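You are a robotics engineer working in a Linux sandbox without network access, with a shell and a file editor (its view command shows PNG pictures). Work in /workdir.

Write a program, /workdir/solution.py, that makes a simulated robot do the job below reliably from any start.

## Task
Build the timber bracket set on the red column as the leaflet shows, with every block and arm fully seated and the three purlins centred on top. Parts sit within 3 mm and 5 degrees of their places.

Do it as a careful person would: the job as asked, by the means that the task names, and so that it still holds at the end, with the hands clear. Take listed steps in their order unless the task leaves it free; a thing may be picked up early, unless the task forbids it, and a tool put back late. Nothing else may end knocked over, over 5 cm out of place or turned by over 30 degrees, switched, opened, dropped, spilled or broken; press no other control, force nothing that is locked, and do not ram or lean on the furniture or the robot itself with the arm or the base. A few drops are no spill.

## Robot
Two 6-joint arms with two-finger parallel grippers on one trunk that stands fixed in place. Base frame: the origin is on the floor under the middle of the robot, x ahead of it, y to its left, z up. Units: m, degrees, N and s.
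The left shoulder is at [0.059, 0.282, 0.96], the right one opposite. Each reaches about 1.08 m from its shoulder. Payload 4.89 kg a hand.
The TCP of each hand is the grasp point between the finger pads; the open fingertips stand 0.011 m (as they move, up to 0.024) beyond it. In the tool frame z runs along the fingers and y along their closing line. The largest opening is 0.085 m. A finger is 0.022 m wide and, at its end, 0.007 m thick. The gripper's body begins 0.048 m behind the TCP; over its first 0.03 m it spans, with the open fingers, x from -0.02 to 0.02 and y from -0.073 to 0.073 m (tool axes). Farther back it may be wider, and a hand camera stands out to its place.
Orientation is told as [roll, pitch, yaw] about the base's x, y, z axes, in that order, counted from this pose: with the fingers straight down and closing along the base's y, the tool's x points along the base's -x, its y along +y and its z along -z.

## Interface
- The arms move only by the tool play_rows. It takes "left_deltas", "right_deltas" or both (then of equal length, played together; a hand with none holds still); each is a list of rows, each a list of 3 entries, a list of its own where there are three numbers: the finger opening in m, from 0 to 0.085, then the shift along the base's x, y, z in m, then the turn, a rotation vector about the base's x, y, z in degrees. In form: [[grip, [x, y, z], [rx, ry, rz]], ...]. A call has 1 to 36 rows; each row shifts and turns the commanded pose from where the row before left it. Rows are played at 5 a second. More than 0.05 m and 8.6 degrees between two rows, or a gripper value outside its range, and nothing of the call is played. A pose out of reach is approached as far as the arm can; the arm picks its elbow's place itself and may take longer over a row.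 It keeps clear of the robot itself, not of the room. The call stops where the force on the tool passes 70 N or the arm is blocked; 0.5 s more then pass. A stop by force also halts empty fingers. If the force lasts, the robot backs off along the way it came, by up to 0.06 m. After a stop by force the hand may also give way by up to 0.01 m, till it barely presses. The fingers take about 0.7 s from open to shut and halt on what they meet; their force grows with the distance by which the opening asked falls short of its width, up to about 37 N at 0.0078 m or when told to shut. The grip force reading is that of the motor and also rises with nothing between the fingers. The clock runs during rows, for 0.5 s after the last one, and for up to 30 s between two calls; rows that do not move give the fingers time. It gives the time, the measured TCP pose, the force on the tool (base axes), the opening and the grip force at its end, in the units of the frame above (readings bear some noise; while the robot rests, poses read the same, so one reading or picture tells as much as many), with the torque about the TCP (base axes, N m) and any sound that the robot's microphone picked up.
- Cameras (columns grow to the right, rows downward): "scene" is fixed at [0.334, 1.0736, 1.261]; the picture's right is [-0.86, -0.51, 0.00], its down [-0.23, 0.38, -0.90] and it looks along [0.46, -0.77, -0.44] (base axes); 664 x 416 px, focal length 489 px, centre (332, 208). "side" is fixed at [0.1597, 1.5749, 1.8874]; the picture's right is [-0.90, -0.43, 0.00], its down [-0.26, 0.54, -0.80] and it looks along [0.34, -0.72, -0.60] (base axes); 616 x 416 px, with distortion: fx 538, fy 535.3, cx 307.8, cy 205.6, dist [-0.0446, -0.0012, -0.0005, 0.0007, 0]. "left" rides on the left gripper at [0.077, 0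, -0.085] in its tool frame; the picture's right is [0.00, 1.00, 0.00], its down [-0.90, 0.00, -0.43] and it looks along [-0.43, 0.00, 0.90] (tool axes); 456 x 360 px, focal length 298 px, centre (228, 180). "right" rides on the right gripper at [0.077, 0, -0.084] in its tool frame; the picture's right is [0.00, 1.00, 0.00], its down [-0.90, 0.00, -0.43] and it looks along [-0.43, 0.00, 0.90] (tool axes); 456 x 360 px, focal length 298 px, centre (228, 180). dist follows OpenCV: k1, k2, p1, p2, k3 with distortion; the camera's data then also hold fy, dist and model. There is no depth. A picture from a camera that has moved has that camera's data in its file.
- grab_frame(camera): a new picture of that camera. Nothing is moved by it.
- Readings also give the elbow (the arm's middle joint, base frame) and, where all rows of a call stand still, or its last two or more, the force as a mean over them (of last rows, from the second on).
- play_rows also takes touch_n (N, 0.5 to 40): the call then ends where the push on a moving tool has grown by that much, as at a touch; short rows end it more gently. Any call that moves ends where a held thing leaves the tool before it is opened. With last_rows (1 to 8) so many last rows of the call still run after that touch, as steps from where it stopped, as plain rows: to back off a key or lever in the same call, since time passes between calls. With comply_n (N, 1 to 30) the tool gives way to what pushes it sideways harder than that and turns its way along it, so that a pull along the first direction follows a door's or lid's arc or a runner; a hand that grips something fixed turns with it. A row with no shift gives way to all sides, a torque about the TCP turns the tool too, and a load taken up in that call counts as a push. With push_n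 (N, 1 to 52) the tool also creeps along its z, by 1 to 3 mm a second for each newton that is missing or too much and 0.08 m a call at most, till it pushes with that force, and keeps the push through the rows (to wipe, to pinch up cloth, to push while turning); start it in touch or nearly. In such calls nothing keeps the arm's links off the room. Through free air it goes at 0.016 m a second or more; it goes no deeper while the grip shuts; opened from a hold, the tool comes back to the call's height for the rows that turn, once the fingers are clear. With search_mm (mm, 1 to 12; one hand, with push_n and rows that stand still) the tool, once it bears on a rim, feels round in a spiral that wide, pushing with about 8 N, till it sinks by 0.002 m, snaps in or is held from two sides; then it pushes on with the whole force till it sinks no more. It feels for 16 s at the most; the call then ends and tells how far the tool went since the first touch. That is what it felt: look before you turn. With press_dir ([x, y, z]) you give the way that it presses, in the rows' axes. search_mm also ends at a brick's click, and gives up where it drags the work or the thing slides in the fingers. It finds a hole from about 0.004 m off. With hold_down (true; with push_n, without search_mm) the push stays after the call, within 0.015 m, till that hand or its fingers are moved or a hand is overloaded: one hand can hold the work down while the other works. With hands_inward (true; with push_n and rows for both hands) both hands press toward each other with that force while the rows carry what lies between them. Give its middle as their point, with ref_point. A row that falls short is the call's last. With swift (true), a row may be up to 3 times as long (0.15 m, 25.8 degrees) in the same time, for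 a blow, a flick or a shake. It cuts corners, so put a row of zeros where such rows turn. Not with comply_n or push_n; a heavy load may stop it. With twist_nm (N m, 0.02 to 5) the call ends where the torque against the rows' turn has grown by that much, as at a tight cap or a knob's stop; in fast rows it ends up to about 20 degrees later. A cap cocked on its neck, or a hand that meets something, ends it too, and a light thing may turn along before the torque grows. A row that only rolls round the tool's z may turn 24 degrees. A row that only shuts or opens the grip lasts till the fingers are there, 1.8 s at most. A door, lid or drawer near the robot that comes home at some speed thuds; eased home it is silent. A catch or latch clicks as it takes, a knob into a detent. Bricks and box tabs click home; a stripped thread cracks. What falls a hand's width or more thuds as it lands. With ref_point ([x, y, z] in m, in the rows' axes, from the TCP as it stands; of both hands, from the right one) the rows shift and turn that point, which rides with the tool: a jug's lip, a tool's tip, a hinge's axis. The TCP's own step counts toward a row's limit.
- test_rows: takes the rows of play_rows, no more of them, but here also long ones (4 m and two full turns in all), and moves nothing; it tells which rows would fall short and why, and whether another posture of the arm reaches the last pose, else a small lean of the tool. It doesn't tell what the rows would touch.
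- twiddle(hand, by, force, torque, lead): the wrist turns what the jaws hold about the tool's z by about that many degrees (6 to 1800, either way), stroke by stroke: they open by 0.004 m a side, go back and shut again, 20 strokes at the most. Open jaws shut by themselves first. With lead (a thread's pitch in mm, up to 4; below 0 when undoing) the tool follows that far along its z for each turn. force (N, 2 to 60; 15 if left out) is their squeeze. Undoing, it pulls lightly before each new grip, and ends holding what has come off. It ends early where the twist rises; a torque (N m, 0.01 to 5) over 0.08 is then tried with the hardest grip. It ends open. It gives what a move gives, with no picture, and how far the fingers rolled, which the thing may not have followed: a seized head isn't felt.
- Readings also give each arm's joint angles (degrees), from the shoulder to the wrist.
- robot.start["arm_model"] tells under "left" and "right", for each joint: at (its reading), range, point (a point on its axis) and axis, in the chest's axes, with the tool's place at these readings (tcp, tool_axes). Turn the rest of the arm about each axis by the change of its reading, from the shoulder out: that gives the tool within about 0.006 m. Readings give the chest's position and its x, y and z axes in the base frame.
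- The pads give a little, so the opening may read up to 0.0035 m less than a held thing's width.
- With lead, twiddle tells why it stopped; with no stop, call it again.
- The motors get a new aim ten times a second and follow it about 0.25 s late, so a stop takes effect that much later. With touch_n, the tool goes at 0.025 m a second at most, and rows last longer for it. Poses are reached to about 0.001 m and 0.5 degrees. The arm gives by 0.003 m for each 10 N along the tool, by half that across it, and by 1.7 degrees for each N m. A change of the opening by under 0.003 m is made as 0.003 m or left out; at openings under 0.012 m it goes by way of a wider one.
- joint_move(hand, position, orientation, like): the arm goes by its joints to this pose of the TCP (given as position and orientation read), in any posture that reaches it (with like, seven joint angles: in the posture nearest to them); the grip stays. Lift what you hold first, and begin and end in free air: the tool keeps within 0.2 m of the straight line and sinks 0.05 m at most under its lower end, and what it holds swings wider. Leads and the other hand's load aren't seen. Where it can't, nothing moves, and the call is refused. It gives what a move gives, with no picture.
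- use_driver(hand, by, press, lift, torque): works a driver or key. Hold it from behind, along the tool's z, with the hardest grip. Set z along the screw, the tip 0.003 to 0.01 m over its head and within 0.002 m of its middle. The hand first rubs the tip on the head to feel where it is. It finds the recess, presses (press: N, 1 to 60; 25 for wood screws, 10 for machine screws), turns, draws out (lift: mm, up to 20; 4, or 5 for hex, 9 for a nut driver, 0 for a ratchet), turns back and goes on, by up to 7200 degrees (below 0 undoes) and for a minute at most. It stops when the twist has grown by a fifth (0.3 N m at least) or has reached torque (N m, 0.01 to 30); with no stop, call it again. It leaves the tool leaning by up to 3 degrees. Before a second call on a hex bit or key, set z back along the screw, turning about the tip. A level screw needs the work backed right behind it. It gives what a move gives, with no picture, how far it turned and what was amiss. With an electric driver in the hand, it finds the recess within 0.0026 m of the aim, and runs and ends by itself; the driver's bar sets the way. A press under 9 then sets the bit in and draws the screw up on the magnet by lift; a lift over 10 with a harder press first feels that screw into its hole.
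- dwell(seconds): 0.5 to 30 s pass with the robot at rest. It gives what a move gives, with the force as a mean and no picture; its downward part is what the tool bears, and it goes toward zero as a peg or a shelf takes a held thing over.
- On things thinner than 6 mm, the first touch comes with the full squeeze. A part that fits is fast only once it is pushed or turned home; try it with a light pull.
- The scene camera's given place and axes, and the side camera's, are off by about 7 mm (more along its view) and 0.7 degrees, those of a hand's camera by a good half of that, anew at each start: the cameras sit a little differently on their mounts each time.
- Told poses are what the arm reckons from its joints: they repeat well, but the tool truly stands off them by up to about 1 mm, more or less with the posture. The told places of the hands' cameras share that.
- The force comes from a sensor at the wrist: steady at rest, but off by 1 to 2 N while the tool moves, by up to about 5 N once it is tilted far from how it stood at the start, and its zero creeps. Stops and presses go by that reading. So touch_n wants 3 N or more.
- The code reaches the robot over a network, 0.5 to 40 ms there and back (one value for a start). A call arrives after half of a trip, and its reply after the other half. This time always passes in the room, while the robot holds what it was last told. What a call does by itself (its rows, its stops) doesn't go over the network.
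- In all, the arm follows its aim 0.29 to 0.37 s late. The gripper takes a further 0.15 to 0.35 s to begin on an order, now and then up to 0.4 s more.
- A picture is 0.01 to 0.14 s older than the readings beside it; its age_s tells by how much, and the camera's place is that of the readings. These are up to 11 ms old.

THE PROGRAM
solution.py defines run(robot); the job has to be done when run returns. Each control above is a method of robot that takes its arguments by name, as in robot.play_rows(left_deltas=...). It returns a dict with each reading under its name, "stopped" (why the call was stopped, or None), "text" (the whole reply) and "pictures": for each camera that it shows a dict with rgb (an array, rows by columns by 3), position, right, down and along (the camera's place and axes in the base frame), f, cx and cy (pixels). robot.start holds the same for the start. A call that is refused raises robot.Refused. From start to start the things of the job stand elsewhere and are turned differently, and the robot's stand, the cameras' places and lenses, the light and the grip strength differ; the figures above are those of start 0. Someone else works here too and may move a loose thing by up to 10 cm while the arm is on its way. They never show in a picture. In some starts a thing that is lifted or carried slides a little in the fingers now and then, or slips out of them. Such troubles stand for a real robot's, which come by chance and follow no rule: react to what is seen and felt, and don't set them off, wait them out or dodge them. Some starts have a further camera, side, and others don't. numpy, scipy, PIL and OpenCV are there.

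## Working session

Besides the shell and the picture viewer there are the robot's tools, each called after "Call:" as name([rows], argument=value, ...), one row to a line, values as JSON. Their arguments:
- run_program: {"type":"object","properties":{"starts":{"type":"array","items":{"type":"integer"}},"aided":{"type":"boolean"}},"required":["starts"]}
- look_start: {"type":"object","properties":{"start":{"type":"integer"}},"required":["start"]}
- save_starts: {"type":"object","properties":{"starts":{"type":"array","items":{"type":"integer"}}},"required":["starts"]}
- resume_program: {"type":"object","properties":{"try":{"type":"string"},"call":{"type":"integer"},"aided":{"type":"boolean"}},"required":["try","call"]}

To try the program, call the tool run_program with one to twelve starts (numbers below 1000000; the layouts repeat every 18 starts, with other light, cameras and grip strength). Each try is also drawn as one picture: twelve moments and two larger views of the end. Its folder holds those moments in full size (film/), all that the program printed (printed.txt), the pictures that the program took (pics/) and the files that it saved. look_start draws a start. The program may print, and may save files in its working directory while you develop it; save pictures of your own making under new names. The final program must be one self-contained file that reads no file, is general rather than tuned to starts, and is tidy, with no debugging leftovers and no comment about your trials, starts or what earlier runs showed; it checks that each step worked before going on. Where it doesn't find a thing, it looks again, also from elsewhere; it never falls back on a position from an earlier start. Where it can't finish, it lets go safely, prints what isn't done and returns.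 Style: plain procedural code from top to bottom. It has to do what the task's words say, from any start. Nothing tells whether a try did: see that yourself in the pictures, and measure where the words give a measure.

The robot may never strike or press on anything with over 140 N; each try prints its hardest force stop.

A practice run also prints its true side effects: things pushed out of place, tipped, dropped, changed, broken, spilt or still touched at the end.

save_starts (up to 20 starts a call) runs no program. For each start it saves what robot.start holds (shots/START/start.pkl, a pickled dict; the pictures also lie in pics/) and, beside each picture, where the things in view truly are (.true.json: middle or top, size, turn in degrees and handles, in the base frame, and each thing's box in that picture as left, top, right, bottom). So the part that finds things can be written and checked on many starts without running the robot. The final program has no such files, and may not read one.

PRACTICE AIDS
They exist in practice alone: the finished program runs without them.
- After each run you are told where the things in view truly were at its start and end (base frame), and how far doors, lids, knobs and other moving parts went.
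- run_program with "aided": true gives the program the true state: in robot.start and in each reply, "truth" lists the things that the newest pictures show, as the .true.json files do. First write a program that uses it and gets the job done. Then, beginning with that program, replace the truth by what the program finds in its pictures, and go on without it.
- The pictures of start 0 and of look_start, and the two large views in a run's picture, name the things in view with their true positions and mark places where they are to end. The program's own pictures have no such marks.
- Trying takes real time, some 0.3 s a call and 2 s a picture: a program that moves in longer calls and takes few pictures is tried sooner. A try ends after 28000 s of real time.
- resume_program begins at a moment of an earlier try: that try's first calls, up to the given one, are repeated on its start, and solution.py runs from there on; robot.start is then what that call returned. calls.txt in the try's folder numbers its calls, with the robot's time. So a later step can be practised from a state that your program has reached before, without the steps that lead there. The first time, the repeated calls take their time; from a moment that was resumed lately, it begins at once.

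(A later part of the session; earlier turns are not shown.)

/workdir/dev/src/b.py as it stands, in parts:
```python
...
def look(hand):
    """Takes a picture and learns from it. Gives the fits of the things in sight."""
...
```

```bash
cd /workdir; cat dev/src/d.py
```

```text
# ---------------------------------------------------------------- reach and clearance

def shoulder_of(hand):
    return np.array([60, 420 * SIDE[hand], 960.0])


def posture(hand, tool):
    """The arm's azimuth, the wrist's twist, the stretch from shoulder to wrist, and points along the arm."""
    shoulder, wrist = shoulder_of(hand), tool[:3, 3] - 242.1 * tool[:3, 2]
    x, y, _ = wrist - shoulder
    azimuth = np.arctan2(y, x) + SIDE[hand] * np.arcsin(133.3 / max(np.hypot(x, y), 134))
    across = np.array([-np.sin(azimuth), np.cos(azimuth), 0])
    link = unit(np.cross(tool[:3, 2], across))
    forearm = wrist - 99.7 * link + SIDE[hand] * 133.3 * across
    stretch, along = np.linalg.norm(forearm - shoulder), unit(forearm - shoulder)
    part = (425 ** 2 - 392.2 ** 2 + stretch ** 2) / (2 * stretch)
    elbow = shoulder + part * along + np.sqrt(max(425 ** 2 - part ** 2, 0)) * np.cross(along, across)
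    points = [wrist + 70 * tool[:3, 2], wrist, wrist - 99.7 * link, *np.linspace(forearm, elbow, 6)]
    return SimpleNamespace(azimuth=azimuth / RAD, stretch=stretch, points=np.array(points),
                           twist=np.arctan2(-link @ tool[:3, 1], -link @ tool[:3, 0]) / RAD)


def strain(hand, tool):
    """How near a pose is to the arm's limits: 0 well within them, 1 at them."""
    arm = posture(hand, tool)
    return max(0, (arm.stretch - 770) / 38, (abs(arm.twist) - 160) / 12)


def obstacles(leaving=None):
    return np.vstack([np.zeros(3)] + [apply(t.pose, MODELS[t.kind].body) for t in standing() if t is not leaving])


def gap_to(boxes, pose, points):
    """How far boxes, given in the frame pose, stay from points and from the bench with all that is charted."""
    local = apply(inverse(pose), points)
    local = local[((local > boxes[:, 0].min(0) - 30) & (local < boxes[:, 1].max(0) + 30)).all(1), None]
    corners = apply(pose, np.vstack([box(*each.T.ravel()) for each in boxes]))
    return min(np.maximum(boxes[:, 0] - local, local - boxes[:, 1]).max(-1).min(initial=30),
               (corners[:, 2] - world.bench - world.rise[cell_of(corners)]).min())


def clearance(hand, tool, opening, points):
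    arm = posture(hand, tool).points
    return min(gap_to(gripper_boxes(opening), tool, points), cdist(arm, points[::5]).min() - 60,
               (arm[:, 2] - world.bench - world.rise[cell_of(arm)]).min() - 85)


def bounds_of(thing):
    return np.array([[MODELS[thing.kind].low, MODELS[thing.kind].high]])


# ---------------------------------------------------------------- moving

def play(hand, poses, opening, still=3, **options):
    """Leads the tool through poses and lets it settle. Gives why it was stopped, or None."""
    poses = [tcp(hand), *poses] + [poses[-1]] * still
    steps = [difference(b, a) for a, b in zip(poses, poses[1:])]
    rows = [[float(opening) / 1000, (step[:3] / 1000).tolist(), step[3:].tolist()] for step in steps]
    for first in range(0, len(rows), 36):
        world.reply = world.robot.play_rows(**{hand + "_deltas": rows[first:first + 36]}, **options)
        if world.reply["stopped"]:
            return world.reply["stopped"]
    return None


def heading(hand, tool):
    """The tool's yaw, counted on as the wrist winds."""
    arm = posture(hand, tool)
    wound = arm.azimuth + arm.twist
    return wound + wrap(np.arctan2(-tool[0, 1], tool[1, 1]) / RAD - wound)


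def leg(hand, start, end, stride=45):
    """Poses along a straight way; the wrist turns the way that its range allows."""
    first, last = heading(hand, start), heading(hand, end)
    upright = turn(z=-first) @ start[:3, :3]
    lean = Rotation.from_matrix(turn(z=-last) @ end[:3, :3] @ upright.T).as_rotvec()
    count = int(max(np.linalg.norm(end[:3, 3] - start[:3, 3]) / stride,
                    (abs(last - first) + np.linalg.norm(lean) / RAD) / 8.3)) + 1
    return [frame(turn(z=first + part * (last - first)) @ cv2.Rodrigues(part * lean)[0] @ upright,
                  start[:3, 3] + part * (end[:3, 3] - start[:3, 3])) for part in np.arange(1, count + 1) / count]


def drawn_in(hand, tool, distance):
    return frame(tool[:3, :3], tool[:3, 3] + distance * unit((shoulder_of(hand) - tool[:3, 3]) * [1, 1, 0]))


def route(hand, goal, opening):
    """The lowest and shortest way to a pose that is within reach and clear of everything."""
    start, points, load = tcp(hand), obstacles(), world.arms[hand].held

    def gap(tool):
        room = clearance(hand, tool, opening, points)
        return min(room, gap_to(bounds_of(load), tool @ load.pose, points)) if load else room

    least = min(14, gap(goal) - 1)
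    ways = product((0, 30, 60, 110, 170, 240), (0, 30, 60, 110, 170, 240), (0, 70, 160), (0, 70, 160))
    for rise, fall, back, ahead in sorted(ways, key=lambda way: np.dot(way, (1.1, 1, 1.5, 1.5))):
        ends = raised(start, rise), raised(goal, fall)
        corners = [start, ends[0], drawn_in(hand, ends[0], back), drawn_in(hand, ends[1], ahead), ends[1], goal]
        if any(posture(hand, tool).stretch > 813 or gap(tool) < least for tool in corners[1:5]):
            continue
        legs = [leg(hand, a, b) for a, b in zip(corners, corners[1:]) if not np.allclose(a, b)]
        level = [tool for a, b in zip(corners[1:4], corners[2:5]) for tool in leg(hand, a, b, 20)]
        if all(posture(hand, tool).stretch < 813 and gap(tool) >= least for tool in level):
            return [tool for poses in legs for tool in poses + poses[-1:]] or [goal]
    raise Trouble("there is no free way")


def travel(hand, goal, opening):
    stopped = play(hand, route(hand, goal, opening), opening)
    if stopped:
        raise Trouble(f"the {hand} arm was stopped: {stopped}")


def shift(hand, change, opening, stride=45, **options):
    return play(hand, leg(hand, tcp(hand), moved(tcp(hand), np.array(change, float)), stride), opening, **options)


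def rest_pose(hand):
    return frame(turn(z=20 * SIDE[hand]) @ DOWN, (480, 480 * SIDE[hand], world.bench + 320))


def make_way_for(hand):
    """Parks the other arm."""
    other = "left" if hand == "right" else "right"
    if np.linalg.norm(tcp(other)[:3, 3] - rest_pose(other)[:3, 3]) > 30:
        travel(other, rest_pose(other), 85)


def viewpoint(hand, spot, distance, twist, tilt):
    """The tool pose whose camera looks at a spot, drawn toward the shoulder as far as the reach asks."""
    x, y, _ = spot - shoulder_of(hand)
    axes = turn(y=tilt, z=np.arctan2(y, x) / RAD + SIDE[hand] * (10 + twist)) @ DOWN
    tool = frame(axes, spot - axes @ apply(world.arms[hand].eye, np.array([0, 0, distance])))
    while posture(hand, tool).stretch > 800:
        tool = drawn_in(hand, tool, 10)
    return tool


# ---------------------------------------------------------------- choosing a grasp

def grasps_of(kind):
    """Grasps across a part, as tool poses in its frame, the best first."""
    model, grasps = MODELS[kind], []
    width = 2 * model.high[1]
    tip = fingertip(width)
    pad = np.array([[x, width / 2 - 0.4, tip - z] for x in np.arange(-10, 11, 2.5) for z in np.arange(1, 35, 1.5)])
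    offsets = (0, 14, -14, 24, -24, 33, -33, 44, -44, 60, -60) if model.high[0] > 50 else (0, 4, -4)
    for tilt, offset, height in product(range(-48, 49, 6), offsets, (4, 8, 12, 18)):
        axes = turn(y=tilt) @ DOWN
        tool = frame(axes, [offset, 0, height + 11 * abs(np.sin(tilt * RAD))] - tip * axes[:, 2])
        touching = apply(tool, pad)[inside(model, apply(tool, pad))]
        area = 3.75 * len(touching)
        if area >= 70:
            off = touching[:, 0].mean()
            cost = abs(tilt - 18) / 12 + max(0, abs(tilt) - 30) / 6 + max(0, 260 - area) / 60 + abs(off) / 16 + (off < -5)
            grasps.append(SimpleNamespace(tool=tool, width=width, cost=cost))
    return sorted(grasps, key=lambda grasp: grasp.cost)


GRASPS = {kind: grasps_of(kind) for kind in MODELS if kind != "column"}


def effort(hand, tool, openings, points):
    """What speaks against standing at a grasp with one of these openings, and the opening to take."""
    if tool[2, 2] > -0.55 or (load := max(strain(hand, tool), strain(hand, raised(tool, 42)))) > 1:
        return np.inf, None
    costs = [3 * load + 0.4 * k + (max(0, 6 - gap) / 2 if gap > 1.5 else np.inf)
             for k, gap in enumerate(clearance(hand, tool, opening, points) for opening in openings)]
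    return min(costs), openings[np.argmin(costs)]


def plan_move(thing, start, goal, points=None):
    """The best hand and grasp to carry a part from start to goal (None: only to take it), or None."""
    points, best = obstacles(thing) if points is None else points, SimpleNamespace(cost=np.inf)
    starts, goals = ([pose @ twin for twin in likenesses(thing.kind)] if pose is not None else []
                     for pose in (start, goal))
    for grasp, hand in product(GRASPS[thing.kind], SIDE):
        if grasp.cost > best.cost:
            break
        put_cost, end = min(((effort(hand, pose @ grasp.tool, [grasp.width + 7], points)[0], pose) for pose in goals),
                            key=lambda entry: entry[0], default=(0, None))
        for twin, pose in zip(likenesses(thing.kind), starts if grasp.cost + put_cost < best.cost else []):
            cost, opening = effort(hand, pose @ grasp.tool, [grasp.width + 16, grasp.width + 8], points)
            if grasp.cost + put_cost + cost < best.cost:
                best = SimpleNamespace(cost=grasp.cost + put_cost + cost, hand=hand, grasp=grasp, opening=opening,
                                       twin=twin, goal=end)
    return best if best.cost < np.inf else None


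def free_spots(thing, near):
    """Upright poses on free bench that the finished set will not overhang, the nearest first."""
    points, centre = obstacles(thing), world.column.pose[:2, 3]
    places = GRID[::12, ::12][world.free[::12, ::12]]
    places = places[np.linalg.norm(places - centre, axis=1) > 190]
    room = cv2.erode(world.free.astype(np.uint8), np.ones((13, 13))) > 0
    for place in sorted(places, key=lambda place: np.linalg.norm(place - near)):
        for yaw in (0, 45, 90, 135):
            pose = resting(thing.kind, turn(z=yaw), place)
            if room[cell_of(apply(pose, MODELS[thing.kind].body))].all() \
                    and gap_to(bounds_of(thing), raised(pose, 30), points + [0, 0, 30]) > 22:
                yield pose
```

```bash
cd /workdir; cat dev/src/e.py; cat dev/src/z.py
```

```text
# ---------------------------------------------------------------- looking about

UPRIGHT = [np.eye(3)]


def sweep(hand, spots):
    """Pictures straight down on these spots of the bench, from well above everything."""
    make_way_for(hand)
    views = []
    for spot in spots:
        travel(hand, viewpoint(hand, np.array([*spot, world.bench]), 370, 160, 25), 85)
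        views.append(snapshot(hand))
    return views


def sweep_bench():
    views = []
    for hand, rows in (("left", (200, 390, 580, 770)), ("right", (20, -170, -360))):
        views += sweep(hand, [(700, y) for y in rows] + [(920, y) for y in rows[::-1]])
    return views


def explore():
    """Finds the column, calibrates both cameras on it, finds the parts and charts the bench."""
    overview, around = sweep_bench(), []
    balance_colours(overview)
    find_column(overview)
    adjust(overview)
    find_parts(overview, UPRIGHT)
    chart_bench(overview)
    for hand in ("right", "left"):
        make_way_for(hand)
        for twist, tilt in ((90, 10), (0, -12), (-80, 10), (-150, 25)):
            travel(hand, viewpoint(hand, world.column.pose[:3, 3] + [0, 0, 30], 250, twist, tilt), 85)
            around.append(snapshot(hand))
    adjust(around + overview)
    search(overview)
    chart_bench(overview)


def search(views):
    """Gives up the loose parts that these views do not bear out, and looks in them for all that is lost."""
    support = {}
    for view in views:
        fits = measure(view)
        learn([found for found in fits if found.support > 0.7 and found.surprise < 25])
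        for found in fits:
            support.setdefault(id(found.thing), []).append(found.support)
    for thing in things("loose"):
        if np.median(support.get(id(thing), 1)) < 0.7:
            thing.state = "lost"
    find_parts(views, UPRIGHT)


def look_for_lost():
    """Looks round the places where parts were last known, and then over the whole bench."""
    for thing in things("lost"):
        if thing.state == "lost" and thing.pose[0, 3] > 0:
            x, y, _ = thing.pose[:3, 3]
            search(sweep("left" if y > 100 else "right",
                         [(x + dx, y + dy) for dx, dy in ((-90, -70), (-90, 70), (50, 70), (50, -70))]))
    if things("lost"):
        search(sweep_bench())


# ---------------------------------------------------------------- taking and leaving parts

def pick(thing, plan):
    hand, grip, thing.pose = plan.hand, plan.grasp.tool, thing.pose @ plan.twin
    make_way_for(hand)
    for height in (120, 42):
        over = raised(thing.pose @ grip, height)
        while posture(hand, over).stretch > 810:
            over = drawn_in(hand, over, 5)
        travel(hand, over, 85 if height > 100 else plan.opening)
        found = seen(thing, look(hand))
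        if not found or found.support < 0.7:
            thing.state = "lost"
            raise Trouble(f"a {thing.kind} is not where it was")
    shift(hand, difference(raised(thing.pose @ grip, 36), tool_of(hand)), plan.opening)
    if shift(hand, difference(thing.pose @ grip, tool_of(hand)), plan.opening, touch_n=6):
        shift(hand, [0, 0, 45, 0, 0, 0], plan.opening)
        thing.state = "lost"
        raise Trouble(f"the fingers met something beside a {thing.kind}")
    play(hand, [tcp(hand)], 0)
    if abs(opening_of(hand) - plan.grasp.width) > 4:
        play(hand, [tcp(hand)], plan.opening)
        shift(hand, [0, 0, 45, 0, 0, 0], plan.opening)
        thing.state = "lost"
        raise Trouble(f"the fingers missed a {thing.kind}")
    note_held(thing, hand)
    carry(thing, [0, 0, 42, 0, 0, 0])


def carry(thing, change, stride=45, **options):
    """Shifts the hand that holds a part; gives why it was stopped, or None."""
    stopped = shift(thing.hand, change, 0, stride, **options)
    check_held(thing)
    return stopped


def check_held(thing):
    if opening_of(thing.hand) < 12:
        note_standing(thing, "lost", pose_of(thing), ON_BENCH)
        raise Trouble(f"a {thing.kind} slipped out of the fingers")


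def bring(thing, pose):
    """Carries a held part to a pose, and sees how it now sits in the fingers."""
    try:
        travel(thing.hand, pose @ inverse(thing.pose), 0)
    finally:
        check_held(thing)
    if not seen(thing, look(thing.hand)):
        raise Trouble(f"the {thing.kind} has shifted in the fingers")


def let_go(thing, state, pose, doubt):
    hand, opening = thing.hand, 2 * MODELS[thing.kind].high[1] + 7
    play(hand, [tcp(hand)], opening)
    note_standing(thing, state, pose, doubt)
    shift(hand, [0, 0, 21, 0, 0, 0], opening, 4, still=0)
    shift(hand, [0, 0, 21, 0, 0, 0], opening)


def set_down(thing, pose):
    bring(thing, raised(pose, 42))
    carry(thing, difference(raised(pose, 8) @ inverse(thing.pose), tool_of(thing.hand)))
    carry(thing, [0, 0, pose[2, 3] - pose_of(thing)[2, 3], 0, 0, 0], 3, touch_n=4)
    let_go(thing, "loose", pose, ON_BENCH)


def move_aside(thing, seat):
    """Puts a part on free bench, from where a hand can take it to its seat."""
    near = 0.5 * thing.pose[:2, 3] + 0.5 * world.column.pose[:2, 3] - [120, 0]
    for spot in islice(free_spots(thing, near), 0, 200, 5):
        onward = plan_move(thing, spot, seat)
        plan = onward and onward.cost < 5 and plan_move(thing, thing.pose, spot)
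        if plan:
            pick(thing, plan)
            return set_down(thing, plan.goal)
    raise Trouble(f"a {thing.kind} is out of reach")


# ---------------------------------------------------------------- joining

def drawn_seat(step):
    """A step's place in the column's frame."""
    return frame(turn(z=step[4]), step[1:4])


def true_seat(step):
    """Where a step's part fits the parts under it as they truly stand, and the corners of those joints."""
    seat, column = drawn_seat(step), world.column.pose
    mine = apply(seat, MODELS[step[0]].corners)
    rows, wanted, corners, level, lifts = [], [], [], [np.zeros(3)], []
    for other in things("fixed", "built"):
        drawn = drawn_seat(other.step) if other.state == "built" else np.eye(4)
        offset = min((inverse(column) @ other.pose @ twin @ inverse(drawn) for twin in likenesses(other.kind)),
                     key=lambda pose: np.abs(pose - np.eye(4))[:3, :3].max())
        theirs = apply(drawn, MODELS[other.kind].corners)
        low, high = np.maximum(mine.min(0), theirs.min(0)), np.minimum(mine.max(0), theirs.max(0))
        if drawn[2, 3] == seat[2, 3]:
            level.append(apply(offset, drawn[:3, 3]) - drawn[:3, 3])
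        if (high - low > 1).all():
            joint = box(*np.c_[low, high].ravel())
            slides = other.kind == "bearing block"
            for point, (x, y, _) in product(joint, seat[:3, :3].T[slides:2]):
                arm = point - seat[:3, 3]
                rows.append([x, y, (arm[0] * y - arm[1] * x) * RAD])
                wanted.append((apply(offset, point) - point) @ [x, y, 0])
            corners.append(joint)
            lifts.append((apply(offset, joint) - joint)[:, 2].mean())
    weights, usual = np.diag([0.1, 0.1, 0.4]), np.r_[np.mean(level[1:] or level, axis=0)[:2], 0]
    x, y, yaw = np.linalg.lstsq(np.vstack([rows, weights]), np.r_[wanted, weights @ usual], rcond=None)[0]
    return column @ moved(seat, np.array([x, y, np.mean(lifts), 0, 0, yaw])), apply(inverse(seat), np.vstack(corners))


def line_up(thing, step, twin):
    """Brings a held part to rest just over its joint. The arm moves in coarse steps, so it lands anew till it is exact."""
    hand = thing.hand
    for attempt in range(25):
        seat, joint = true_seat(step)
        over = raised(seat, step[5] + 3)
        error = (apply(over, joint) - apply(pose_of(thing) @ inverse(twin), joint))
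        if attempt and np.abs(error[:, :2]).max() < 0.14 + 0.012 * attempt and np.ptp(error[:, 2]) < 0.8 \
                and abs(error[:, 2].mean()) < 1.5:
            return
        change = difference(over @ twin @ inverse(thing.pose), tool_of(hand))
        if attempt > 2 and np.abs(change).max() < 1:
            change *= 0.6
        goal = moved(tcp(hand), change)
        top = moved(goal, np.array([0, 0, 30, 0, 0, -6 * np.sign(posture(hand, goal).twist)]))
        play(hand, [top, top, goal], 0)
        check_held(thing)
        if not seen(thing, look(hand)):
            raise Trouble(f"the {thing.kind} has shifted in the fingers")
    raise Trouble(f"the {thing.kind} could not be lined up")


def insert(thing, step, goal):
    twin = min(likenesses(thing.kind), key=lambda twin: np.abs(true_seat(step)[0] @ twin - goal).max())
    for other in things("built"):
        world.doubt[other.entry, other.entry] += spread_of(0.1, 0.1, 0.03, 0.03, 0.03, 0.2)
    bring(thing, raised(true_seat(step)[0] @ twin, step[5] + 33))
    line_up(thing, step, twin)
    seat = true_seat(step)[0] @ twin
    for height in (step[5] - 2.5, 0.6):
        stopped = carry(thing, [0, 0, seat[2, 3] + height - pose_of(thing)[2, 3], 0, 0, 0], 2, touch_n=4)
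        look(thing.hand)
    thing.step = step
    landed = pose_of(thing)
    let_go(thing, "built", frame(turn(z=yaw_of(landed)), [*landed[:2, 3], seat[2, 3]]), spread_of(0.4, 0.4, 0.1, 0.1, 0.1, 0.6))
    look(thing.hand)


def build(step):
    """Takes a part of the step's kind to its seat, by way of another spot where no grasp serves for both."""
    if things("lost"):
        look_for_lost()
    seat = true_seat(step)[0]
    ready = [thing for thing in things("loose") if thing.kind == step[0]]
    if not ready:
        raise Trouble(f"no {step[0]} was found")
    thing = min(ready, key=lambda thing: np.linalg.norm(thing.pose[:2, 3] - seat[:2, 3]))
    coming = apply(seat, MODELS[step[0]].body)
    for other in things("loose"):
        if other is not thing and np.linalg.norm(other.pose[:2, 3] - seat[:2, 3]) < 280:
            plan = plan_move(other, other.pose, None, np.vstack([obstacles(other), coming]))
            if not plan or plan.cost > 7:
                move_aside(other, None)
    plan = plan_move(thing, thing.pose, seat)
    if not plan or plan.cost > 7:
        move_aside(thing, seat)
        plan = plan_move(thing, thing.pose, seat)
    pick(thing, plan)
    insert(thing, step, plan.goal)


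def run(robot):
    begin(robot)
    explore()
    for step in STEPS:
        for attempt in range(3):
            try:
                build(step)
                break
            except Trouble as trouble:
                print(trouble)
                if things("held"):
                    return
        else:
            return
    for hand in SIDE:
        make_way_for(hand)


# ---- DEV LOGGING
import sys, pickle, time, os
np.set_printoptions(precision=2, suppress=True, linewidth=220)
_log = open("dev.txt", "w"); _n = [0]; _calls = [0]; os.makedirs("ov", exist_ok=True)
def say(*a): print("[%d %.0f]" % (_calls[0], world.reply.get("clock", 0)), *a, file=_log, flush=True)
def draw(view, scale=2):
    im = cv2.resize(np.clip(view.image, 0, 255).astype(np.uint8), None, fx=scale, fy=scale, interpolation=cv2.INTER_CUBIC)
    cam = camera_of(view)
    shown = [(t.kind, inverse(cam) @ pose_of(t)) for t in world.things if t.state != "lost" and (t.state != "held" or t.hand == view.hand)]
    for o in outlines_of(view, shown):
        for p in o.spots[::2]:
            x, y = np.round((p + .5) * scale - .5).astype(int); im[y, x] = (0, 255, 255)
    return im
_snapshot, _look, _play, _pick, _insert, _build, _run, _explore, _measure = snapshot, look, play, pick, insert, build, run, explore, measure
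def snapshot(hand):
    _calls[0] += 1; _n[0] += 1; world.view = _snapshot(hand); return world.view
def dump(name):
    pickle.dump({k: v for k, v in vars(world).items() if k not in ("robot", "view")} | {"reply": {k: v for k, v in world.reply.items() if k != "pictures"}}, open(name, "wb"))
def look(hand, *a, **k):
    fits = _look(hand, *a, **k)
    f = sys._getframe(1)
    say("look", _n[0], f.f_code.co_name, "sway", world.arms[hand].sway)
    for x in fits:
        if x.thing.state != "loose" or x.support < .7 or x.surprise > 25:
            say("     %-9s %-5s sup %.2f size %3.0f surp %5.1f" % (x.thing.kind[:9], x.thing.state, x.support, x.size, x.surprise), x.change)
    t = world.arms[hand].held
    if t is not None and getattr(world, "cur", None):
        say("   held", difference(t.pose, frame(t.pose[:3, :3] * 0 + np.eye(3)))[:3], "off seat", min((difference(pose_of(t) @ w, true_seat(world.cur)[0]) for w in likenesses(t.kind)), key=lambda d: np.abs(d[3:]).sum()))
    cv2.imwrite("ov/%03d.jpg" % _n[0], draw(world.view)[..., ::-1], [1, 88])
    return fits
def play(hand, poses, opening, still=3, **options):
    _calls[0] += (len(poses) + still + 35) // 36
    r = _play(hand, poses, opening, still, **options)
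    say("play", hand, sys._getframe(1).f_code.co_name, len(poses), tcp(hand)[:3, 3], "err", np.abs(difference(poses[-1], tcp(hand))).max().round(1), "F", np.array(world.reply[hand + "_wrist_force"]), "w %.1f" % opening_of(hand), r or "")
    return r
def desc(p):
    g = p.grasp.tool; tip = g[:3, 3] + fingertip(p.grasp.width) * g[:3, 2]
    return '%s t%d o%d h%d c%.1f open %d' % (p.hand, round(np.arctan2(-g[0, 2], -g[2, 2]) / RAD), round(tip[0]), tip[2], p.cost, p.opening)
def pick(thing, plan):
    say("PICK", thing.kind, thing.pose[:3, 3], desc(plan)); return _pick(thing, plan)
def build(step):
    world.cur = step; say("STEP", STEPS.index(step), step); dump("w%02d.pkl" % STEPS.index(step))
    try: return _build(step)
    except Trouble as t: say("TROUBLE", t); raise
def explore():
    _explore(); say("explored", world.column.pose[:3, 3], missing_kinds(), [np.sqrt(np.diag(world.doubt))[a.eye_entry] for a in world.arms.values()])
def run(robot):
    try: _run(robot)
    finally:
        dump("wend.pkl")
        for t in things("built"): say("END", t.kind, min((difference(t.pose @ w, world.column.pose @ drawn_seat(t.step)) for w in likenesses(t.kind)), key=lambda d: np.abs(d[3:]).sum()))
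        print("built", len(things("built")), "pictures", _n[0])
```

```bash
cd /workdir; ls runs/014_start9 runs/014_start9/ov; tail -40 runs/014_start9/dev.txt
```

```text
runs/014_start9:
calls.txt
dev.txt
film
film.png
ov
pics
printed.txt
solution.py
w00.pkl
wend.pkl

runs/014_start9/ov:
023.jpg
024.jpg
025.jpg
[4 11] play left travel 6 [ 669.2  397.7 1001.8] err 0.4 F [0.1 0.5 0.7] w 85.2 
[6 13] play left travel 6 [ 668.4  579.1 1000.6] err 0.8 F [0.7 0.8 0.1] w 85.2 
[8 16] play left travel 6 [ 669.5  760.5 1001.7] err 0.3 F [0.4 1.1 0.6] w 85.2 
[10 18] play left travel 6 [ 888.6  763.6 1000.9] err 0.6 F [0.4 1.1 0.6] w 85.2 
[12 20] play left travel 6 [ 887.9  581.2 1002.3] err 0.9 F [0.8 1.3 0.4] w 85.2 
[14 23] play left travel 6 [ 888.7  397.4 1000.9] err 0.5 F [0.4 1.2 1. ] w 85.2 
[16 25] play left travel 6 [ 891.4  213.8 1001.2] err 0.3 F [0.4 1.  0.6] w 85.2 
[18 31] play left travel 21 [ 479.6  480.  1059.1] err 0.9 F [-0.4 -0.3 -0.3] w 85.2 
[19 36] play right travel 18 [ 677.2   -1.7 1000.5] err 0.1 F [ 0.7 -0.2 -0.8] w 85.2 
[21 38] play right travel 6 [ 673.  -186.3 1000.1] err 0.5 F [ 0.4  0.9 -0.5] w 85.2 
[23 40] play right travel 6 [ 670.  -367.8 1001.1] err 0.6 F [ 0.2  0.3 -0.5] w 85.2 
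[25 43] play right travel 6 [ 889.  -367.  1000.1] err 0.5 F [ 0.9 -0.6  0. ] w 85.2 
[27 46] play right travel 6 [ 892.2 -183.4 1000.4] err 0.5 F [ 0.9 -0.3 -0.5] w 85.2 
[29 48] play right travel 6 [ 893.9    1.8 1000.9] err 0.8 F [ 1.7 -0.6 -0.2] w 85.2 
[31 57] play right travel 13 [769.7  62.7 913. ] err 0.5 F [0.3 0.3 0.3] w 85.2 
[33 61] play right travel 15 [723.6  36.2 902.1] err 0.6 F [ 0.3 -0.5  0. ] w 85.2 
[35 65] play right travel 14 [776.3  58.3 912.7] err 0.9 F [-0.2 -0.4  0.3] w 85.2 
[37 69] play right travel 12 [742.7  66.9 909.4] err 1.0 F [ 1.3 -0.8  0.3] w 85.2 
[39 76] play right travel 28 [ 480.3 -481.3 1063. ] err 1.3 F [1.3 0.2 0.3] w 85.2 
[40 80] play left travel 13 [768.5  56.6 921.1] err 0.4 F [-0.5 -0.1  0.3] w 85.2 
[42 84] play left travel 15 [716.7  81.4 908.8] err 0.2 F [0.2 1.1 0.3] w 85.2 
[44 88] play left travel 14 [777.8  66.1 921.6] err 0.3 F [-0.6  0.4  0.2] w 85.2 
[46 92] play left travel 12 [742.6  50.7 918.8] err 0.9 F [0.3 1.  0.6] w 85.2 
[47 92] explored [770.05  59.62 740.3 ] [] [array([0.19, 0.24, 0.53, 0.03, 0.03, 0.04]), array([0.19, 0.24, 0.53, 0.03, 0.03, 0.04])]
[47 92] STEP 0 ('cap block', 0, 0, 60, 0, 11)
[47 92] PICK cap block [903.79 415.43 740.3 ] left t18 o-4 h11 c0.1 open 72
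[48 99] play left travel 11 [903.6 413.2 888.5] err 0.7 F [0.  0.  0.3] w 85.2 
[49 99] look 23 pick sway [ 0.07  0.35 -0.17  0.12 -0.01  0.01]
[50 101] play left travel 3 [903.5 414.1 811.1] err 0.4 F [-0.3  0.5  0.2] w 72.3 
[51 101] look 24 pick sway [ 0.11  0.51 -0.11  0.06 -0.04  0.01]
[52 103] play left shift 1 [903.8 413.2 805. ] err 0.3 F [ 0.  -0.1  0.5] w 72.3 
[53 106] play left shift 1 [904.  413.4 769.6] err 0.4 F [-0.3  0.6  0.3] w 72.3 
[54 108] play left pick 1 [903.6 413.1 769.7] err 0.4 F [ 0.2  0.5 -0.1] w 56.1 
[55 109] play left shift 1 [903.4 413.8 810.8] err 0.9 F [ 0.2  0.9 -0.6] w 56.1 
[56 115] play left travel 26 [770.1  61.5 873.7] err 0.2 F [-0.4  0.1 -0.3] w 56.1 
[57 115] look 25 bring sway [-0.12  0.4  -0.11  0.01  0.03  0.  ]
[57 115]      column    fixed sup 1.00 size 223 surp   0.2 [ 0.23 -0.42 -0.05 -0.01 -0.01 -0.06]
[57 115]      cap block held  sup 0.51 size 361 surp  10.4 [ 0.36 -0.19 -0.32 -0.87 -0.11 -0.07]
[57 115]    held [-7.34  0.   28.49] off seat [-0.2   0.51 43.99 -0.23  0.22  0.07]
[57 115] TROUBLE the cap block has shifted in the fingers
```

```bash
cd /workdir; cat dev/off.py dev/fake.py dev/sheet.py
```

```text
import pickle,glob,json,time,sys
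for f in 'abcd': exec(compile(open(f'/workdir/dev/src/{f}.py').read(),f+'.py','exec'))
from sheet import sheet
np.set_printoptions(precision=2,suppress=True,linewidth=200)
def load(s):
    d=glob.glob(f'/workdir/runs/0[01][09]_start{s}')[0]
    log=pickle.load(open(d+'/log.pkl','rb'))
    begin(SimpleNamespace(start=pickle.load(open(f'/workdir/shots/{s}/start.pkl','rb'))))
    vs=[]
    for tag,hand,T,pic in log:
        world.reply={hand+'_position':T[:3,3]/1000,hand+'_orientation':Rotation.from_matrix(T[:3,:3]@DOWN).as_euler('xyz',degrees=True),hand+'_grip_width':.085}
        v=view_of(hand,pic); v.tag=tag; v.rgb=pic['rgb']; vs.append(v)
    return vs
def draw(view,things=None,scale=2,held=True):
    im=cv2.resize(np.clip(view.image,0,255).astype(np.uint8),None,fx=scale,fy=scale,interpolation=cv2.INTER_CUBIC)
    cam=camera_of(view)
    things=world.things if things is None else things
    shown=[(t.kind,inverse(cam)@pose_of(t,cam)) for t in things]
    for o in outlines_of(view,shown):
        for p in o.spots[::2]:
            x,y=np.round((p+.5)*scale-.5).astype(int); im[y,x]=(0,255,255)
    return im
def plan_pic(vs):
    top=plan_view(vs,world.bench+13)
    im=(np.dstack([top.wood,top.bench*.4+top.wood*.6,top.orange])*255).astype(np.uint8)
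    im=cv2.resize(im,None,fx=2,fy=2,interpolation=cv2.INTER_NEAREST)
    for t in world.things:
        c=apply(t.pose,MODELS[t.kind].corners)[:,:2]
        h=cv2.convexHull(np.round(((c-GRID[0,0])[:,::-1]/CELL+.25)*2).astype(np.int32))
        cv2.polylines(im,[h],True,(255,0,0),1)
        cv2.putText(im,t.kind[:7]+' %.2f'%getattr(t,'sup',0),tuple(h[0,0].tolist()),0,.35,(255,255,255),1)
    return im

def restore(s):
    vars(world).update(pickle.load(open(f'/workdir/dev/w{s}.pkl','rb')))
# dry run of planning and routes without pictures
from off import *
exec(compile(open('/workdir/dev/src/e.py').read(),'e.py','exec'))
class Fake:
    Refused=RuntimeError
    def play_rows(self,**k):
        hand='left' if 'left_deltas' in k else 'right'; T=tcp(hand)
        for g,d,r in k[hand+'_deltas']:
            assert np.linalg.norm(d)<=.05 and np.linalg.norm(r)<=8.6,(d,r)
            T=moved(T,np.r_[np.array(d)*1000,r]); p=posture(hand,T)
            if p.stretch>815 or abs(p.twist)>174: print('   LIMIT',hand,round(p.stretch),round(p.twist),sys._getframe(2).f_code.co_name)
            self.rows+=1
        self.rows+=3
        r=dict(world.reply); r[hand+'_position']=T[:3,3]/1000; r[hand+'_orientation']=Rotation.from_matrix(T[:3,:3]@DOWN).as_euler('xyz',degrees=True)
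        r[hand+'_grip_width']=g if g else self.w/1000; r['stopped']=None
        return r
def look(hand): return [SimpleNamespace(thing=t,support=1,surprise=0,change=np.zeros(6)) for t in world.things]
_pick=pick
def desc(p):
    g=p.grasp.tool; tip=g[:3,3]+fingertip(p.grasp.width)*g[:3,2]
    return '%s%d,%d,%d c%.1f%s'%(p.hand[0].upper(),round(np.arctan2(-g[0,2],-g[2,2])/RAD),round(tip[0]),tip[2],p.cost,'n' if p.opening<p.grasp.width+10 else '')
def pick(thing,plan):
    world.robot.w=plan.grasp.width; out.append(('ASIDE ' if sys._getframe(1).f_code.co_name!='build' else '')+desc(plan)); _pick(thing,plan)
if __name__=='__main__':
  for s in eval(sys.argv[1]):
    restore(s); world.robot=Fake(); world.robot.rows=0; world.reply=pickle.load(open(f'/workdir/shots/{s}/start.pkl','rb')); t0=time.time(); out=[]
    try:
        for hand in ("right", "left"):
            make_way_for(hand)
            for twist, tilt in ((90, 10), (0, -12), (-80, 10), (-150, 25)):
                travel(hand, viewpoint(hand, world.column.pose[:3, 3] + [0, 0, 30], 250, twist, tilt), 85)
        for step in STEPS: build(step)
    except Trouble as e: out.append('TROUBLE %s %s'%(e,step))
    print(s,world.column.pose[:2,3].round(),'%.0fs cpu %.0fs sim'%(time.time()-t0,world.robot.rows/5),' | '.join(out),flush=True)
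import cv2,numpy as np
def sheet(ims,cols,path,scale=1,labels=None):
    ims=[cv2.resize(np.ascontiguousarray(i[:,:,::-1]),None,fx=scale,fy=scale,interpolation=cv2.INTER_CUBIC if scale>=1 else cv2.INTER_AREA) for i in ims]
    h=max(i.shape[0] for i in ims); w=max(i.shape[1] for i in ims)
    ims=[np.ascontiguousarray(np.pad(i,((0,h-i.shape[0]),(0,w-i.shape[1]),(0,0)))) for i in ims]
    for k,i in enumerate(ims):
        cv2.putText(i,str(labels[k] if labels else k),(4,16),0,0.5,(0,255,255),1)
    while len(ims)%cols: ims.append(np.zeros_like(ims[0]))
    cv2.imwrite(path,np.vstack([np.hstack(ims[i:i+cols]) for i in range(0,len(ims),cols)]))
```

View /workdir/start0/pics/000_scene.png

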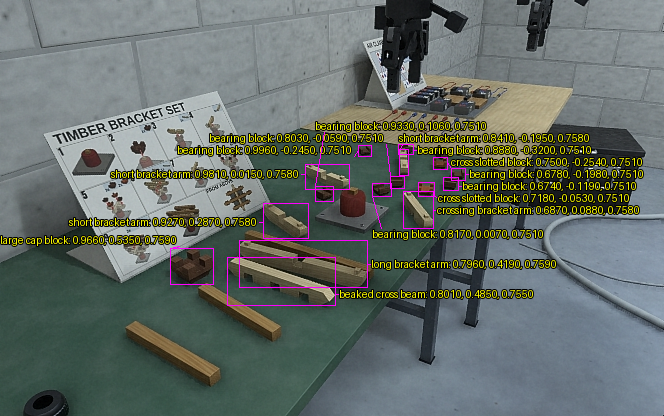

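View /workdir/runs/014_start9/ov/025.jpg

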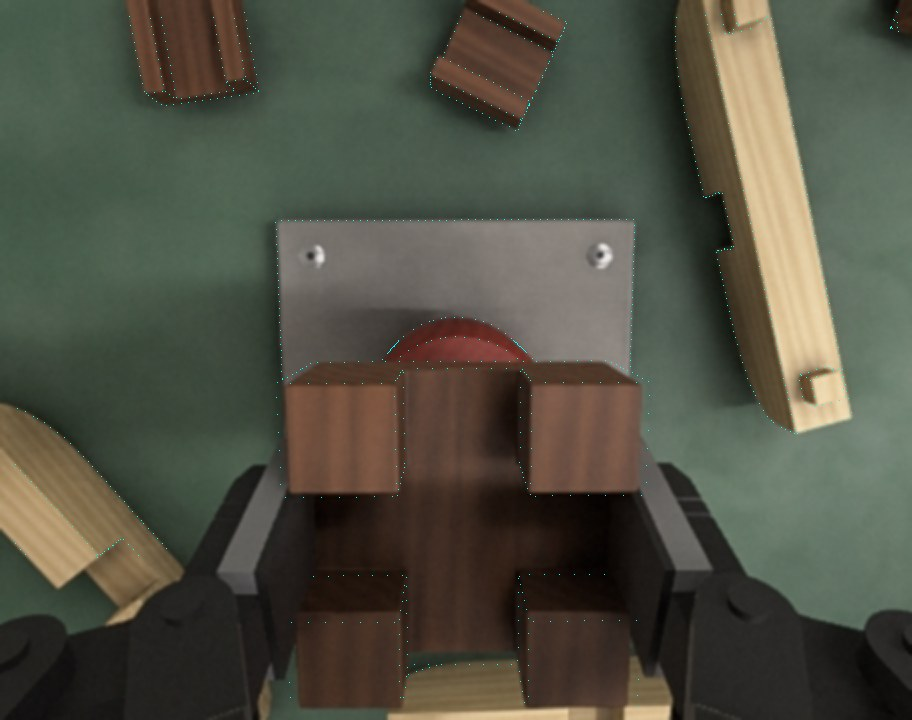

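```bash
cd /workdir; grep -v "play" runs/014_start12/dev.txt | cut -c1-150 | tail -60; echo; tail -12 runs/014_start12/dev.txt >/dev/null
```

```text
[312 536]      bearing b built sup 0.81 size 214 surp   5.9 [ 0.21 -0.14 -0.01 -0.32 -0.64  0.07]
[312 536]      bearing b built sup 0.97 size  16 surp   0.6 [ 0.08  0.19  0.06  0.17 -0.22 -0.19]
[312 536]    held [ 7.85  0.02 42.48] off seat [-0.09  0.32 12.11  0.02 -0.09  0.  ]
[314 538] look 125 line_up sway [ 0.34 -0.04  0.44  0.01  0.05  0.03]
[314 538]      column    fixed sup 1.00 size  53 surp   0.1 [ 0.09 -0.16 -0.03 -0.02 -0.01  0.01]
[314 538]      cap block built sup 0.93 size 111 surp   2.8 [ 0.26 -0.14 -0.12 -0.04 -0.11 -0.05]
[314 538]      short arm held  sup 0.88 size 245 surp   1.6 [ 0.06  0.04  0.02  0.09 -0.07  0.03]
[314 538]      crossing  built sup 0.99 size 115 surp   3.5 [ 0.03 -0.13 -0.21 -0.38 -0.84 -0.04]
[314 538]      cross slo built sup 0.85 size  96 surp   1.1 [-0.08 -0.03 -0.28 -0.13  0.07  0.09]
[314 538]      cross slo built sup 0.98 size  55 surp   3.8 [ 0.25  0.1  -0.19  0.12 -0.47  0.58]
[314 538]      short arm built sup 0.99 size 144 surp   5.1 [ 0.14  0.09 -0.24 -0.39 -0.07  0.17]
[314 538]      bearing b built sup 0.83 size 214 surp   7.4 [ 0.38 -0.08 -0.01 -0.46 -0.65  0.15]
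[314 538]      bearing b built sup 0.97 size  18 surp   1.0 [ 0.18  0.2   0.01  0.36 -0.16  0.03]
[314 538]    held [ 7.85 -0.   42.47] off seat [ 0.09  0.08 11.91  0.08 -0.29 -0.12]
[316 540] look 126 insert sway [0.35 0.05 0.4  0.   0.05 0.02]
[316 540]      column    fixed sup 1.00 size  54 surp   0.0 [-0.03 -0.01 -0.02 -0.    0.    0.01]
[316 540]      cap block built sup 0.96 size 112 surp   0.7 [ 0.11  0.12  0.13  0.29 -0.11 -0.08]
[316 540]      short arm held  sup 0.89 size 245 surp   3.2 [ 0.05  0.04  0.03  0.05 -0.09  0.08]
[316 540]      crossing  built sup 0.99 size 124 surp   2.4 [-0.02 -0.12 -0.05 -0.09 -1.04 -0.11]
[316 540]      cross slo built sup 0.83 size  87 surp   0.7 [-0.21 -0.07 -0.15 -0.03  0.07 -0.03]
[316 540]      cross slo built sup 0.87 size  55 surp   1.4 [ 0.06 -0.11 -0.27  0.15  0.02 -0.15]
[316 540]      short arm built sup 0.98 size 144 surp   1.2 [-0.   -0.16 -0.17 -0.35 -0.14  0.15]
[316 540]      bearing b built sup 0.83 size 217 surp   5.1 [ 0.17 -0.22  0.06 -0.42 -0.53  0.13]
[316 540]      bearing b built sup 0.98 size  21 surp   0.5 [ 0.    0.19  0.1   0.43 -0.25  0.16]
[316 540]    held [ 7.84 -0.02 42.46] off seat [ 0.18  0.1   6.79  0.08 -0.32 -0.09]
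[318 542] look 127 insert sway [0.33 0.13 0.45 0.   0.05 0.03]
[318 542]      column    fixed sup 0.99 size  57 surp   0.0 [-0.07 -0.03 -0.02 -0.    0.01  0.  ]
[318 542]      cap block built sup 0.96 size 113 surp   1.2 [ 0.14  0.05  0.06  0.28 -0.07 -0.1 ]
[318 542]      short arm held  sup 0.87 size 245 surp   3.7 [ 0.05  0.02  0.02  0.05 -0.1   0.09]
[318 542]      crossing  built sup 1.00 size 129 surp   6.1 [-0.01 -0.18 -0.04 -0.01 -0.59 -0.28]
[318 542]      cross slo built sup 0.80 size  65 surp   0.4 [-0.16 -0.09 -0.12 -0.18  0.19  0.04]
[318 542]      cross slo built sup 0.92 size  54 surp   1.6 [ 0.1   0.06 -0.2   0.07 -0.31  0.42]
[318 542]      short arm built sup 0.99 size 146 surp   1.2 [-0.02 -0.2  -0.21 -0.47 -0.09  0.16]
[318 542]      bearing b built sup 0.82 size 220 surp   4.1 [ 0.18 -0.15  0.05 -0.32 -0.46  0.09]
[318 542]      bearing b built sup 0.86 size  25 surp   1.2 [ 0.11  0.04 -0.06  0.45 -0.36 -0.18]
[318 542]    held [ 7.84 -0.03 42.46] off seat [-0.01 -0.03  0.45  0.09 -0.26 -0.16]
[322 547] look 128 insert sway [ 0.32  0.16  0.46 -0.02  0.07  0.03]
[322 547]      column    fixed sup 1.00 size  66 surp   0.0 [ 0.04  0.01 -0.03 -0.   -0.    0.  ]
[322 547]      cap block built sup 0.89 size  86 surp   0.6 [ 0.04  0.04 -0.13  0.21 -0.2  -0.07]
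[322 547]      short arm built sup 0.97 size 326 surp   0.3 [ 0.07 -0.12  0.11 -0.07 -0.    0.12]
[322 547]      crossing  built sup 0.98 size  93 surp   0.3 [ 0.01  0.07  0.01  0.16 -0.03  0.05]
[322 547]      cross slo built sup 0.96 size 160 surp   3.5 [ 0.32  0.15 -0.11  0.54 -0.41 -0.11]
[322 547]      cross slo built sup 0.99 size  77 surp   0.7 [ 0.03  0.09 -0.18  0.25 -0.15  0.23]
[322 547]      short arm built sup 0.97 size 105 surp   0.2 [ 0.05 -0.08  0.08  0.02  0.03 -0.03]
[322 547]      bearing b built sup 0.91 size 178 surp   3.2 [ 0.22 -0.07 -0.01 -0.55 -0.56  0.21]
[322 547]      bearing b built sup 1.00 size  31 surp   0.8 [ 0.31  0.03 -0.1   0.27 -0.27 -0.42]
[322 547] STEP 8 ('short arm', -62, 0, 128, 90, 9)
[361 616] TROUBLE no short arm was found
[361 616] STEP 8 ('short arm', -62, 0, 128, 90, 9)
[399 679] TROUBLE no short arm was found
[399 679] STEP 8 ('short arm', -62, 0, 128, 90, 9)
[437 742] TROUBLE no short arm was found
[437 742] END cap block [ 0.36 -0.08 -0.24  0.08 -0.02 -0.19]
[437 742] END short arm [ 0.23 -0.61  0.02  0.08 -0.24 -0.19]
[437 742] END crossing arm [ 0.32 -0.18  0.09 -0.38 -0.09 -0.5 ]
[437 742] END cross slotted block [ 0.01  0.6   0.14  0.07 -0.15 -0.01]
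[437 742] END cross slotted block [ 0.2  -0.57 -0.02  0.   -0.11 -0.11]
[437 742] END short arm [ 0.25  0.64 -0.06  0.25  0.03 -0.44]
[437 742] END bearing block [ 0.1   0.27 -0.01  0.26 -0.52 -0.4 ]
[437 742] END bearing block [ 1.07  0.08 -0.14 -0.36 -0.9  -0.66]
```

```bash
cd /workdir; grep -n "STEP\|PICK\|TROUBLE\|explored" runs/014_start12/dev.txt; grep -n -B14 -A6 "slipped" runs/014_start12/dev.txt | cut -c1-170
```

```text
26:[47 94] explored [769.73  59.82 739.36] [] [array([0.19, 0.24, 0.53, 0.03, 0.03, 0.04]), array([0.19, 0.23, 0.53, 0.03, 0.03, 0.04])]
27:[47 94] STEP 0 ('cap block', 0, 0, 60, 0, 11)
28:[47 94] PICK cap block [914.98 426.01 739.36] left t18 o-4 h11 c0.1 open 72
74:[71 134] STEP 1 ('short arm', 0, 0, 84, 90, 15)
75:[71 134] PICK short arm [629.32  28.28 739.23] right t18 o44 h15 c3.0 open 36
146:[100 181] STEP 2 ('crossing arm', 0, 0, 84, 0, 30)
147:[100 181] PICK crossing arm [ 683.29 -114.24  739.35] right t18 o44 h15 c3.0 open 36
216:[126 223] STEP 3 ('bearing block', 0, 62, 114, 90, 7)
217:[126 223] PICK bearing block [ 840.96 -103.75  739.37] left t18 o4 h7 c0.4 open 50
335:[164 285] STEP 4 ('bearing block', 0, -62, 114, 90, 7)
336:[164 285] PICK bearing block [ 861.01 -205.96  739.34] right t18 o-4 h11 c0.1 open 50
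405:[189 326] STEP 5 ('cross slotted block', 62, 0, 114, 0, 7)
406:[189 326] PICK cross slotted block [901.63 -12.01 739.37] right t18 o4 h7 c1.7 open 54
491:[218 374] STEP 6 ('cross slotted block', -62, 0, 114, 0, 7)
492:[218 374] PICK cross slotted block [ 797.56 -253.36  739.35] right t18 o4 h7 c1.7 open 54
604:[248 418] STEP 7 ('short arm', 62, 0, 128, 90, 9)
605:[248 418] PICK short arm [955.62 -98.6  739.33] right t18 o24 h15 c2.6 open 36
616:[258 435] TROUBLE a short arm slipped out of the fingers
617:[258 435] STEP 7 ('short arm', 62, 0, 128, 90, 9)
638:[297 504] PICK short arm [ 646.76 -311.98  739.3 ] left t18 o14 h15 c1.7 open 36
732:[322 547] STEP 8 ('short arm', -62, 0, 128, 90, 9)
754:[361 616] TROUBLE no short arm was found
755:[361 616] STEP 8 ('short arm', -62, 0, 128, 90, 9)
776:[399 679] TROUBLE no short arm was found
777:[399 679] STEP 8 ('short arm', -62, 0, 128, 90, 9)
798:[437 742] TROUBLE no short arm was found
602-[248 418]      bearing b built sup 0.95 size 192 surp   4.9 [-0.27  0.14 -0.12  0.16  0.33 -0.33]
603-[248 418]      bearing b built sup 0.94 size 188 surp   0.8 [-0.05  0.07  0.13 -0.25 -0.02 -0.08]
604-[248 418] STEP 7 ('short arm', 62, 0, 128, 90, 9)
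605-[248 418] PICK short arm [955.62 -98.6  739.33] right t18 o24 h15 c2.6 open 36
606-[249 423] play right travel 8 [924.5 -96.3 897.4] err 0.5 F [ 1.  -0.4 -0.1] w 85.2 
607-[250 423] look 100 pick sway [ 0.12 -0.1  -0.46 -0.09 -0.02  0.04]
608-[250 423]      column    fixed sup 0.96 size  62 surp   0.4 [-0.68  0.71  0.64  0.05  0.06 -0.01]
609-[251 425] play right travel 3 [924.6 -96.2 818.6] err 0.3 F [ 0.9 -0.1 -0.1] w 36.4 
610-[252 425] look 101 pick sway [ 0.23 -0.25 -0.04 -0.09 -0.01  0.  ]
611-[253 426] play right shift 1 [924.8 -95.3 813.2] err 0.5 F [ 0.5 -0.4 -0.1] w 36.4 
612-[254 429] play right shift 1 [924.1 -95.5 777.3] err 0.4 F [ 0.9 -0.2 -0.3] w 36.4 
613-[255 431] play right pick 1 [924.2 -95.6 776.1] err 1.2 F [ 1.  -0.2 -0.2] w 20.0 
614-[256 432] play right shift 1 [923.7 -95.4 818.4] err 0.5 F [ 0.7 -0.5 -1.1] w 20.0 
615-[258 435] play right travel 39 [871.5 -85.6 848.1] err 155.0 F [ 0.5 -0.1 -0.9] w 0.0 stopped in row 8 (right hand): the held thing left the tool; the commanded pose 
616:[258 435] TROUBLE a short arm slipped out of the fingers
617-[258 435] STEP 7 ('short arm', 62, 0, 128, 90, 9)
618-[260 445] play right travel 37 [ 763.6 -201.6 1000.2] err 1.5 F [ 0.7 -0.3 -0.5] w 84.8 
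619-[262 447] play right travel 5 [ 768.4  -65.2 1000.1] err 0.3 F [ 1.1 -0.7 -0.5] w 84.8 
620-[264 450] play right travel 5 [906.3 -63.5 999.7] err 0.4 F [ 1.2 -0.2 -0.2] w 84.8 
621-[266 452] play right travel 5 [ 904.7 -198.8 1000.8] err 0.7 F [ 1.  -0.1 -0.3] w 84.8 
622-[268 458] play right travel 21 [ 480.3 -480.2 1058.3] err 1.0 F [ 0.8  0.2 -0.6] w 84.8 
```

```bash
cd /workdir; grep "STEP\|PICK\|TROUBLE\|explored\|END" runs/014_start3/dev.txt; grep -c "look.*line_up" runs/014_start3/dev.txt; cat runs/014_start3/printed.txt; head -30 runs/014_start3/calls.txt
```

```text
[47 93] explored [769.95 159.72 739.82] [] [array([0.19, 0.23, 0.52, 0.03, 0.03, 0.04]), array([0.2 , 0.24, 0.52, 0.03, 0.03, 0.04])]
[47 93] STEP 0 ('cap block', 0, 0, 60, 0, 11)
[47 93] PICK cap block [887.67 532.5  739.82] left t18 o-4 h11 c0.1 open 72
[68 132] STEP 1 ('short arm', 0, 0, 84, 90, 15)
[68 132] PICK short arm [702.9  294.92 739.77] left t18 o44 h15 c3.0 open 36
[108 182] STEP 2 ('crossing arm', 0, 0, 84, 0, 30)
[108 182] PICK crossing arm [656.54 102.6  739.75] right t18 o44 h15 c3.1 open 36
[139 228] STEP 3 ('bearing block', 0, 62, 114, 90, 7)
[139 228] PICK bearing block [749.23 -67.5  739.73] left t18 o-4 h11 c0.1 open 50
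[166 270] STEP 4 ('bearing block', 0, -62, 114, 90, 7)
[166 270] PICK bearing block [632.85 -55.56 739.73] left t18 o-4 h11 c0.1 open 50
[196 314] STEP 5 ('cross slotted block', 62, 0, 114, 0, 7)
[196 314] PICK cross slotted block [749.26  39.4  739.61] left t18 o4 h7 c1.7 open 54
[222 352] STEP 6 ('cross slotted block', -62, 0, 114, 0, 7)
[222 352] PICK cross slotted block [ 647.64 -178.76  739.62] left t18 o4 h7 c1.7 open 54
[246 383] STEP 7 ('short arm', 62, 0, 128, 90, 9)
[246 383] PICK short arm [882.46 261.4  739.58] left t18 o14 h15 c1.7 open 36
[268 414] STEP 8 ('short arm', -62, 0, 128, 90, 9)
[268 414] PICK short arm [912.84  72.43 739.54] left t18 o-33 h21 c4.5 open 36
[292 459] STEP 9 ('long arm', 0, 0, 128, 90, 9)
[292 459] PICK long arm [748.72 415.47 739.53] left t18 o0 h7 c1.5 open 28
[330 507] STEP 10 ('beam', 0, 0, 128, 0, 30)
[330 507] PICK beam [773.46 720.18 739.52] left t18 o-33 h15 c2.9 open 36
[375 567] END cap block [ 0.44  0.17 -0.28 -0.05 -0.27  0.64]
[375 567] END short arm [ 0.03  1.82  0.73  0.42 -0.34  0.94]
[375 567] END crossing arm [ 0.2   0.17  0.08 -0.02 -0.2   1.16]
[375 567] END bearing block [ 1.51 -0.37  0.08 -0.06 -0.76  0.9 ]
[375 567] END cross slotted block [ 0.12  1.76  0.   -0.05 -0.12  1.  ]
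[375 567] END cross slotted block [ 0.24 -0.92 -0.06  0.02 -0.22  1.03]
[375 567] END short arm [ 0.1   0.34  0.29 -0.2  -0.06  0.89]
[375 567] END short arm [ 0.07 -0.94  0.51 -0.23 -0.04  1.26]
[375 567] END long arm [ 0.6  -0.1   0.21 -0.05 -0.32  0.83]
[375 567] END beam [ 0.44  0.23  0.26 -0.01  0.05  1.26]
[375 567] END bearing block [-0.47  0.08  0.03 -0.28 -0.43  0.83]
62
solution.py:1235: RuntimeWarning: invalid value encountered in sqrt
  _explore(); say("explored", world.column.pose[:3, 3], missing_kinds(), [np.sqrt(np.diag(world.doubt))[a.eye_entry] for a in world.arms.values()])
built 11 pictures 150
1 3.2 s play_rows
2 9.1 s play_rows
3 9.1 s grab_frame
4 11.6 s play_rows
5 11.6 s grab_frame
6 14.0 s play_rows
7 14.0 s grab_frame
8 16.5 s play_rows
9 16.5 s grab_frame
10 19.0 s play_rows
11 19.0 s grab_frame
12 21.4 s play_rows
13 21.5 s grab_frame
14 23.9 s play_rows
15 23.9 s grab_frame
16 26.4 s play_rows
17 26.4 s grab_frame
18 31.9 s play_rows
19 36.8 s play_rows
20 36.8 s grab_frame
21 39.2 s play_rows
22 39.2 s grab_frame
23 41.7 s play_rows
24 41.7 s grab_frame
25 44.2 s play_rows
26 44.2 s grab_frame
27 46.7 s play_rows
28 46.7 s grab_frame
29 49.1 s play_rows
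30 49.2 s grab_frame
```

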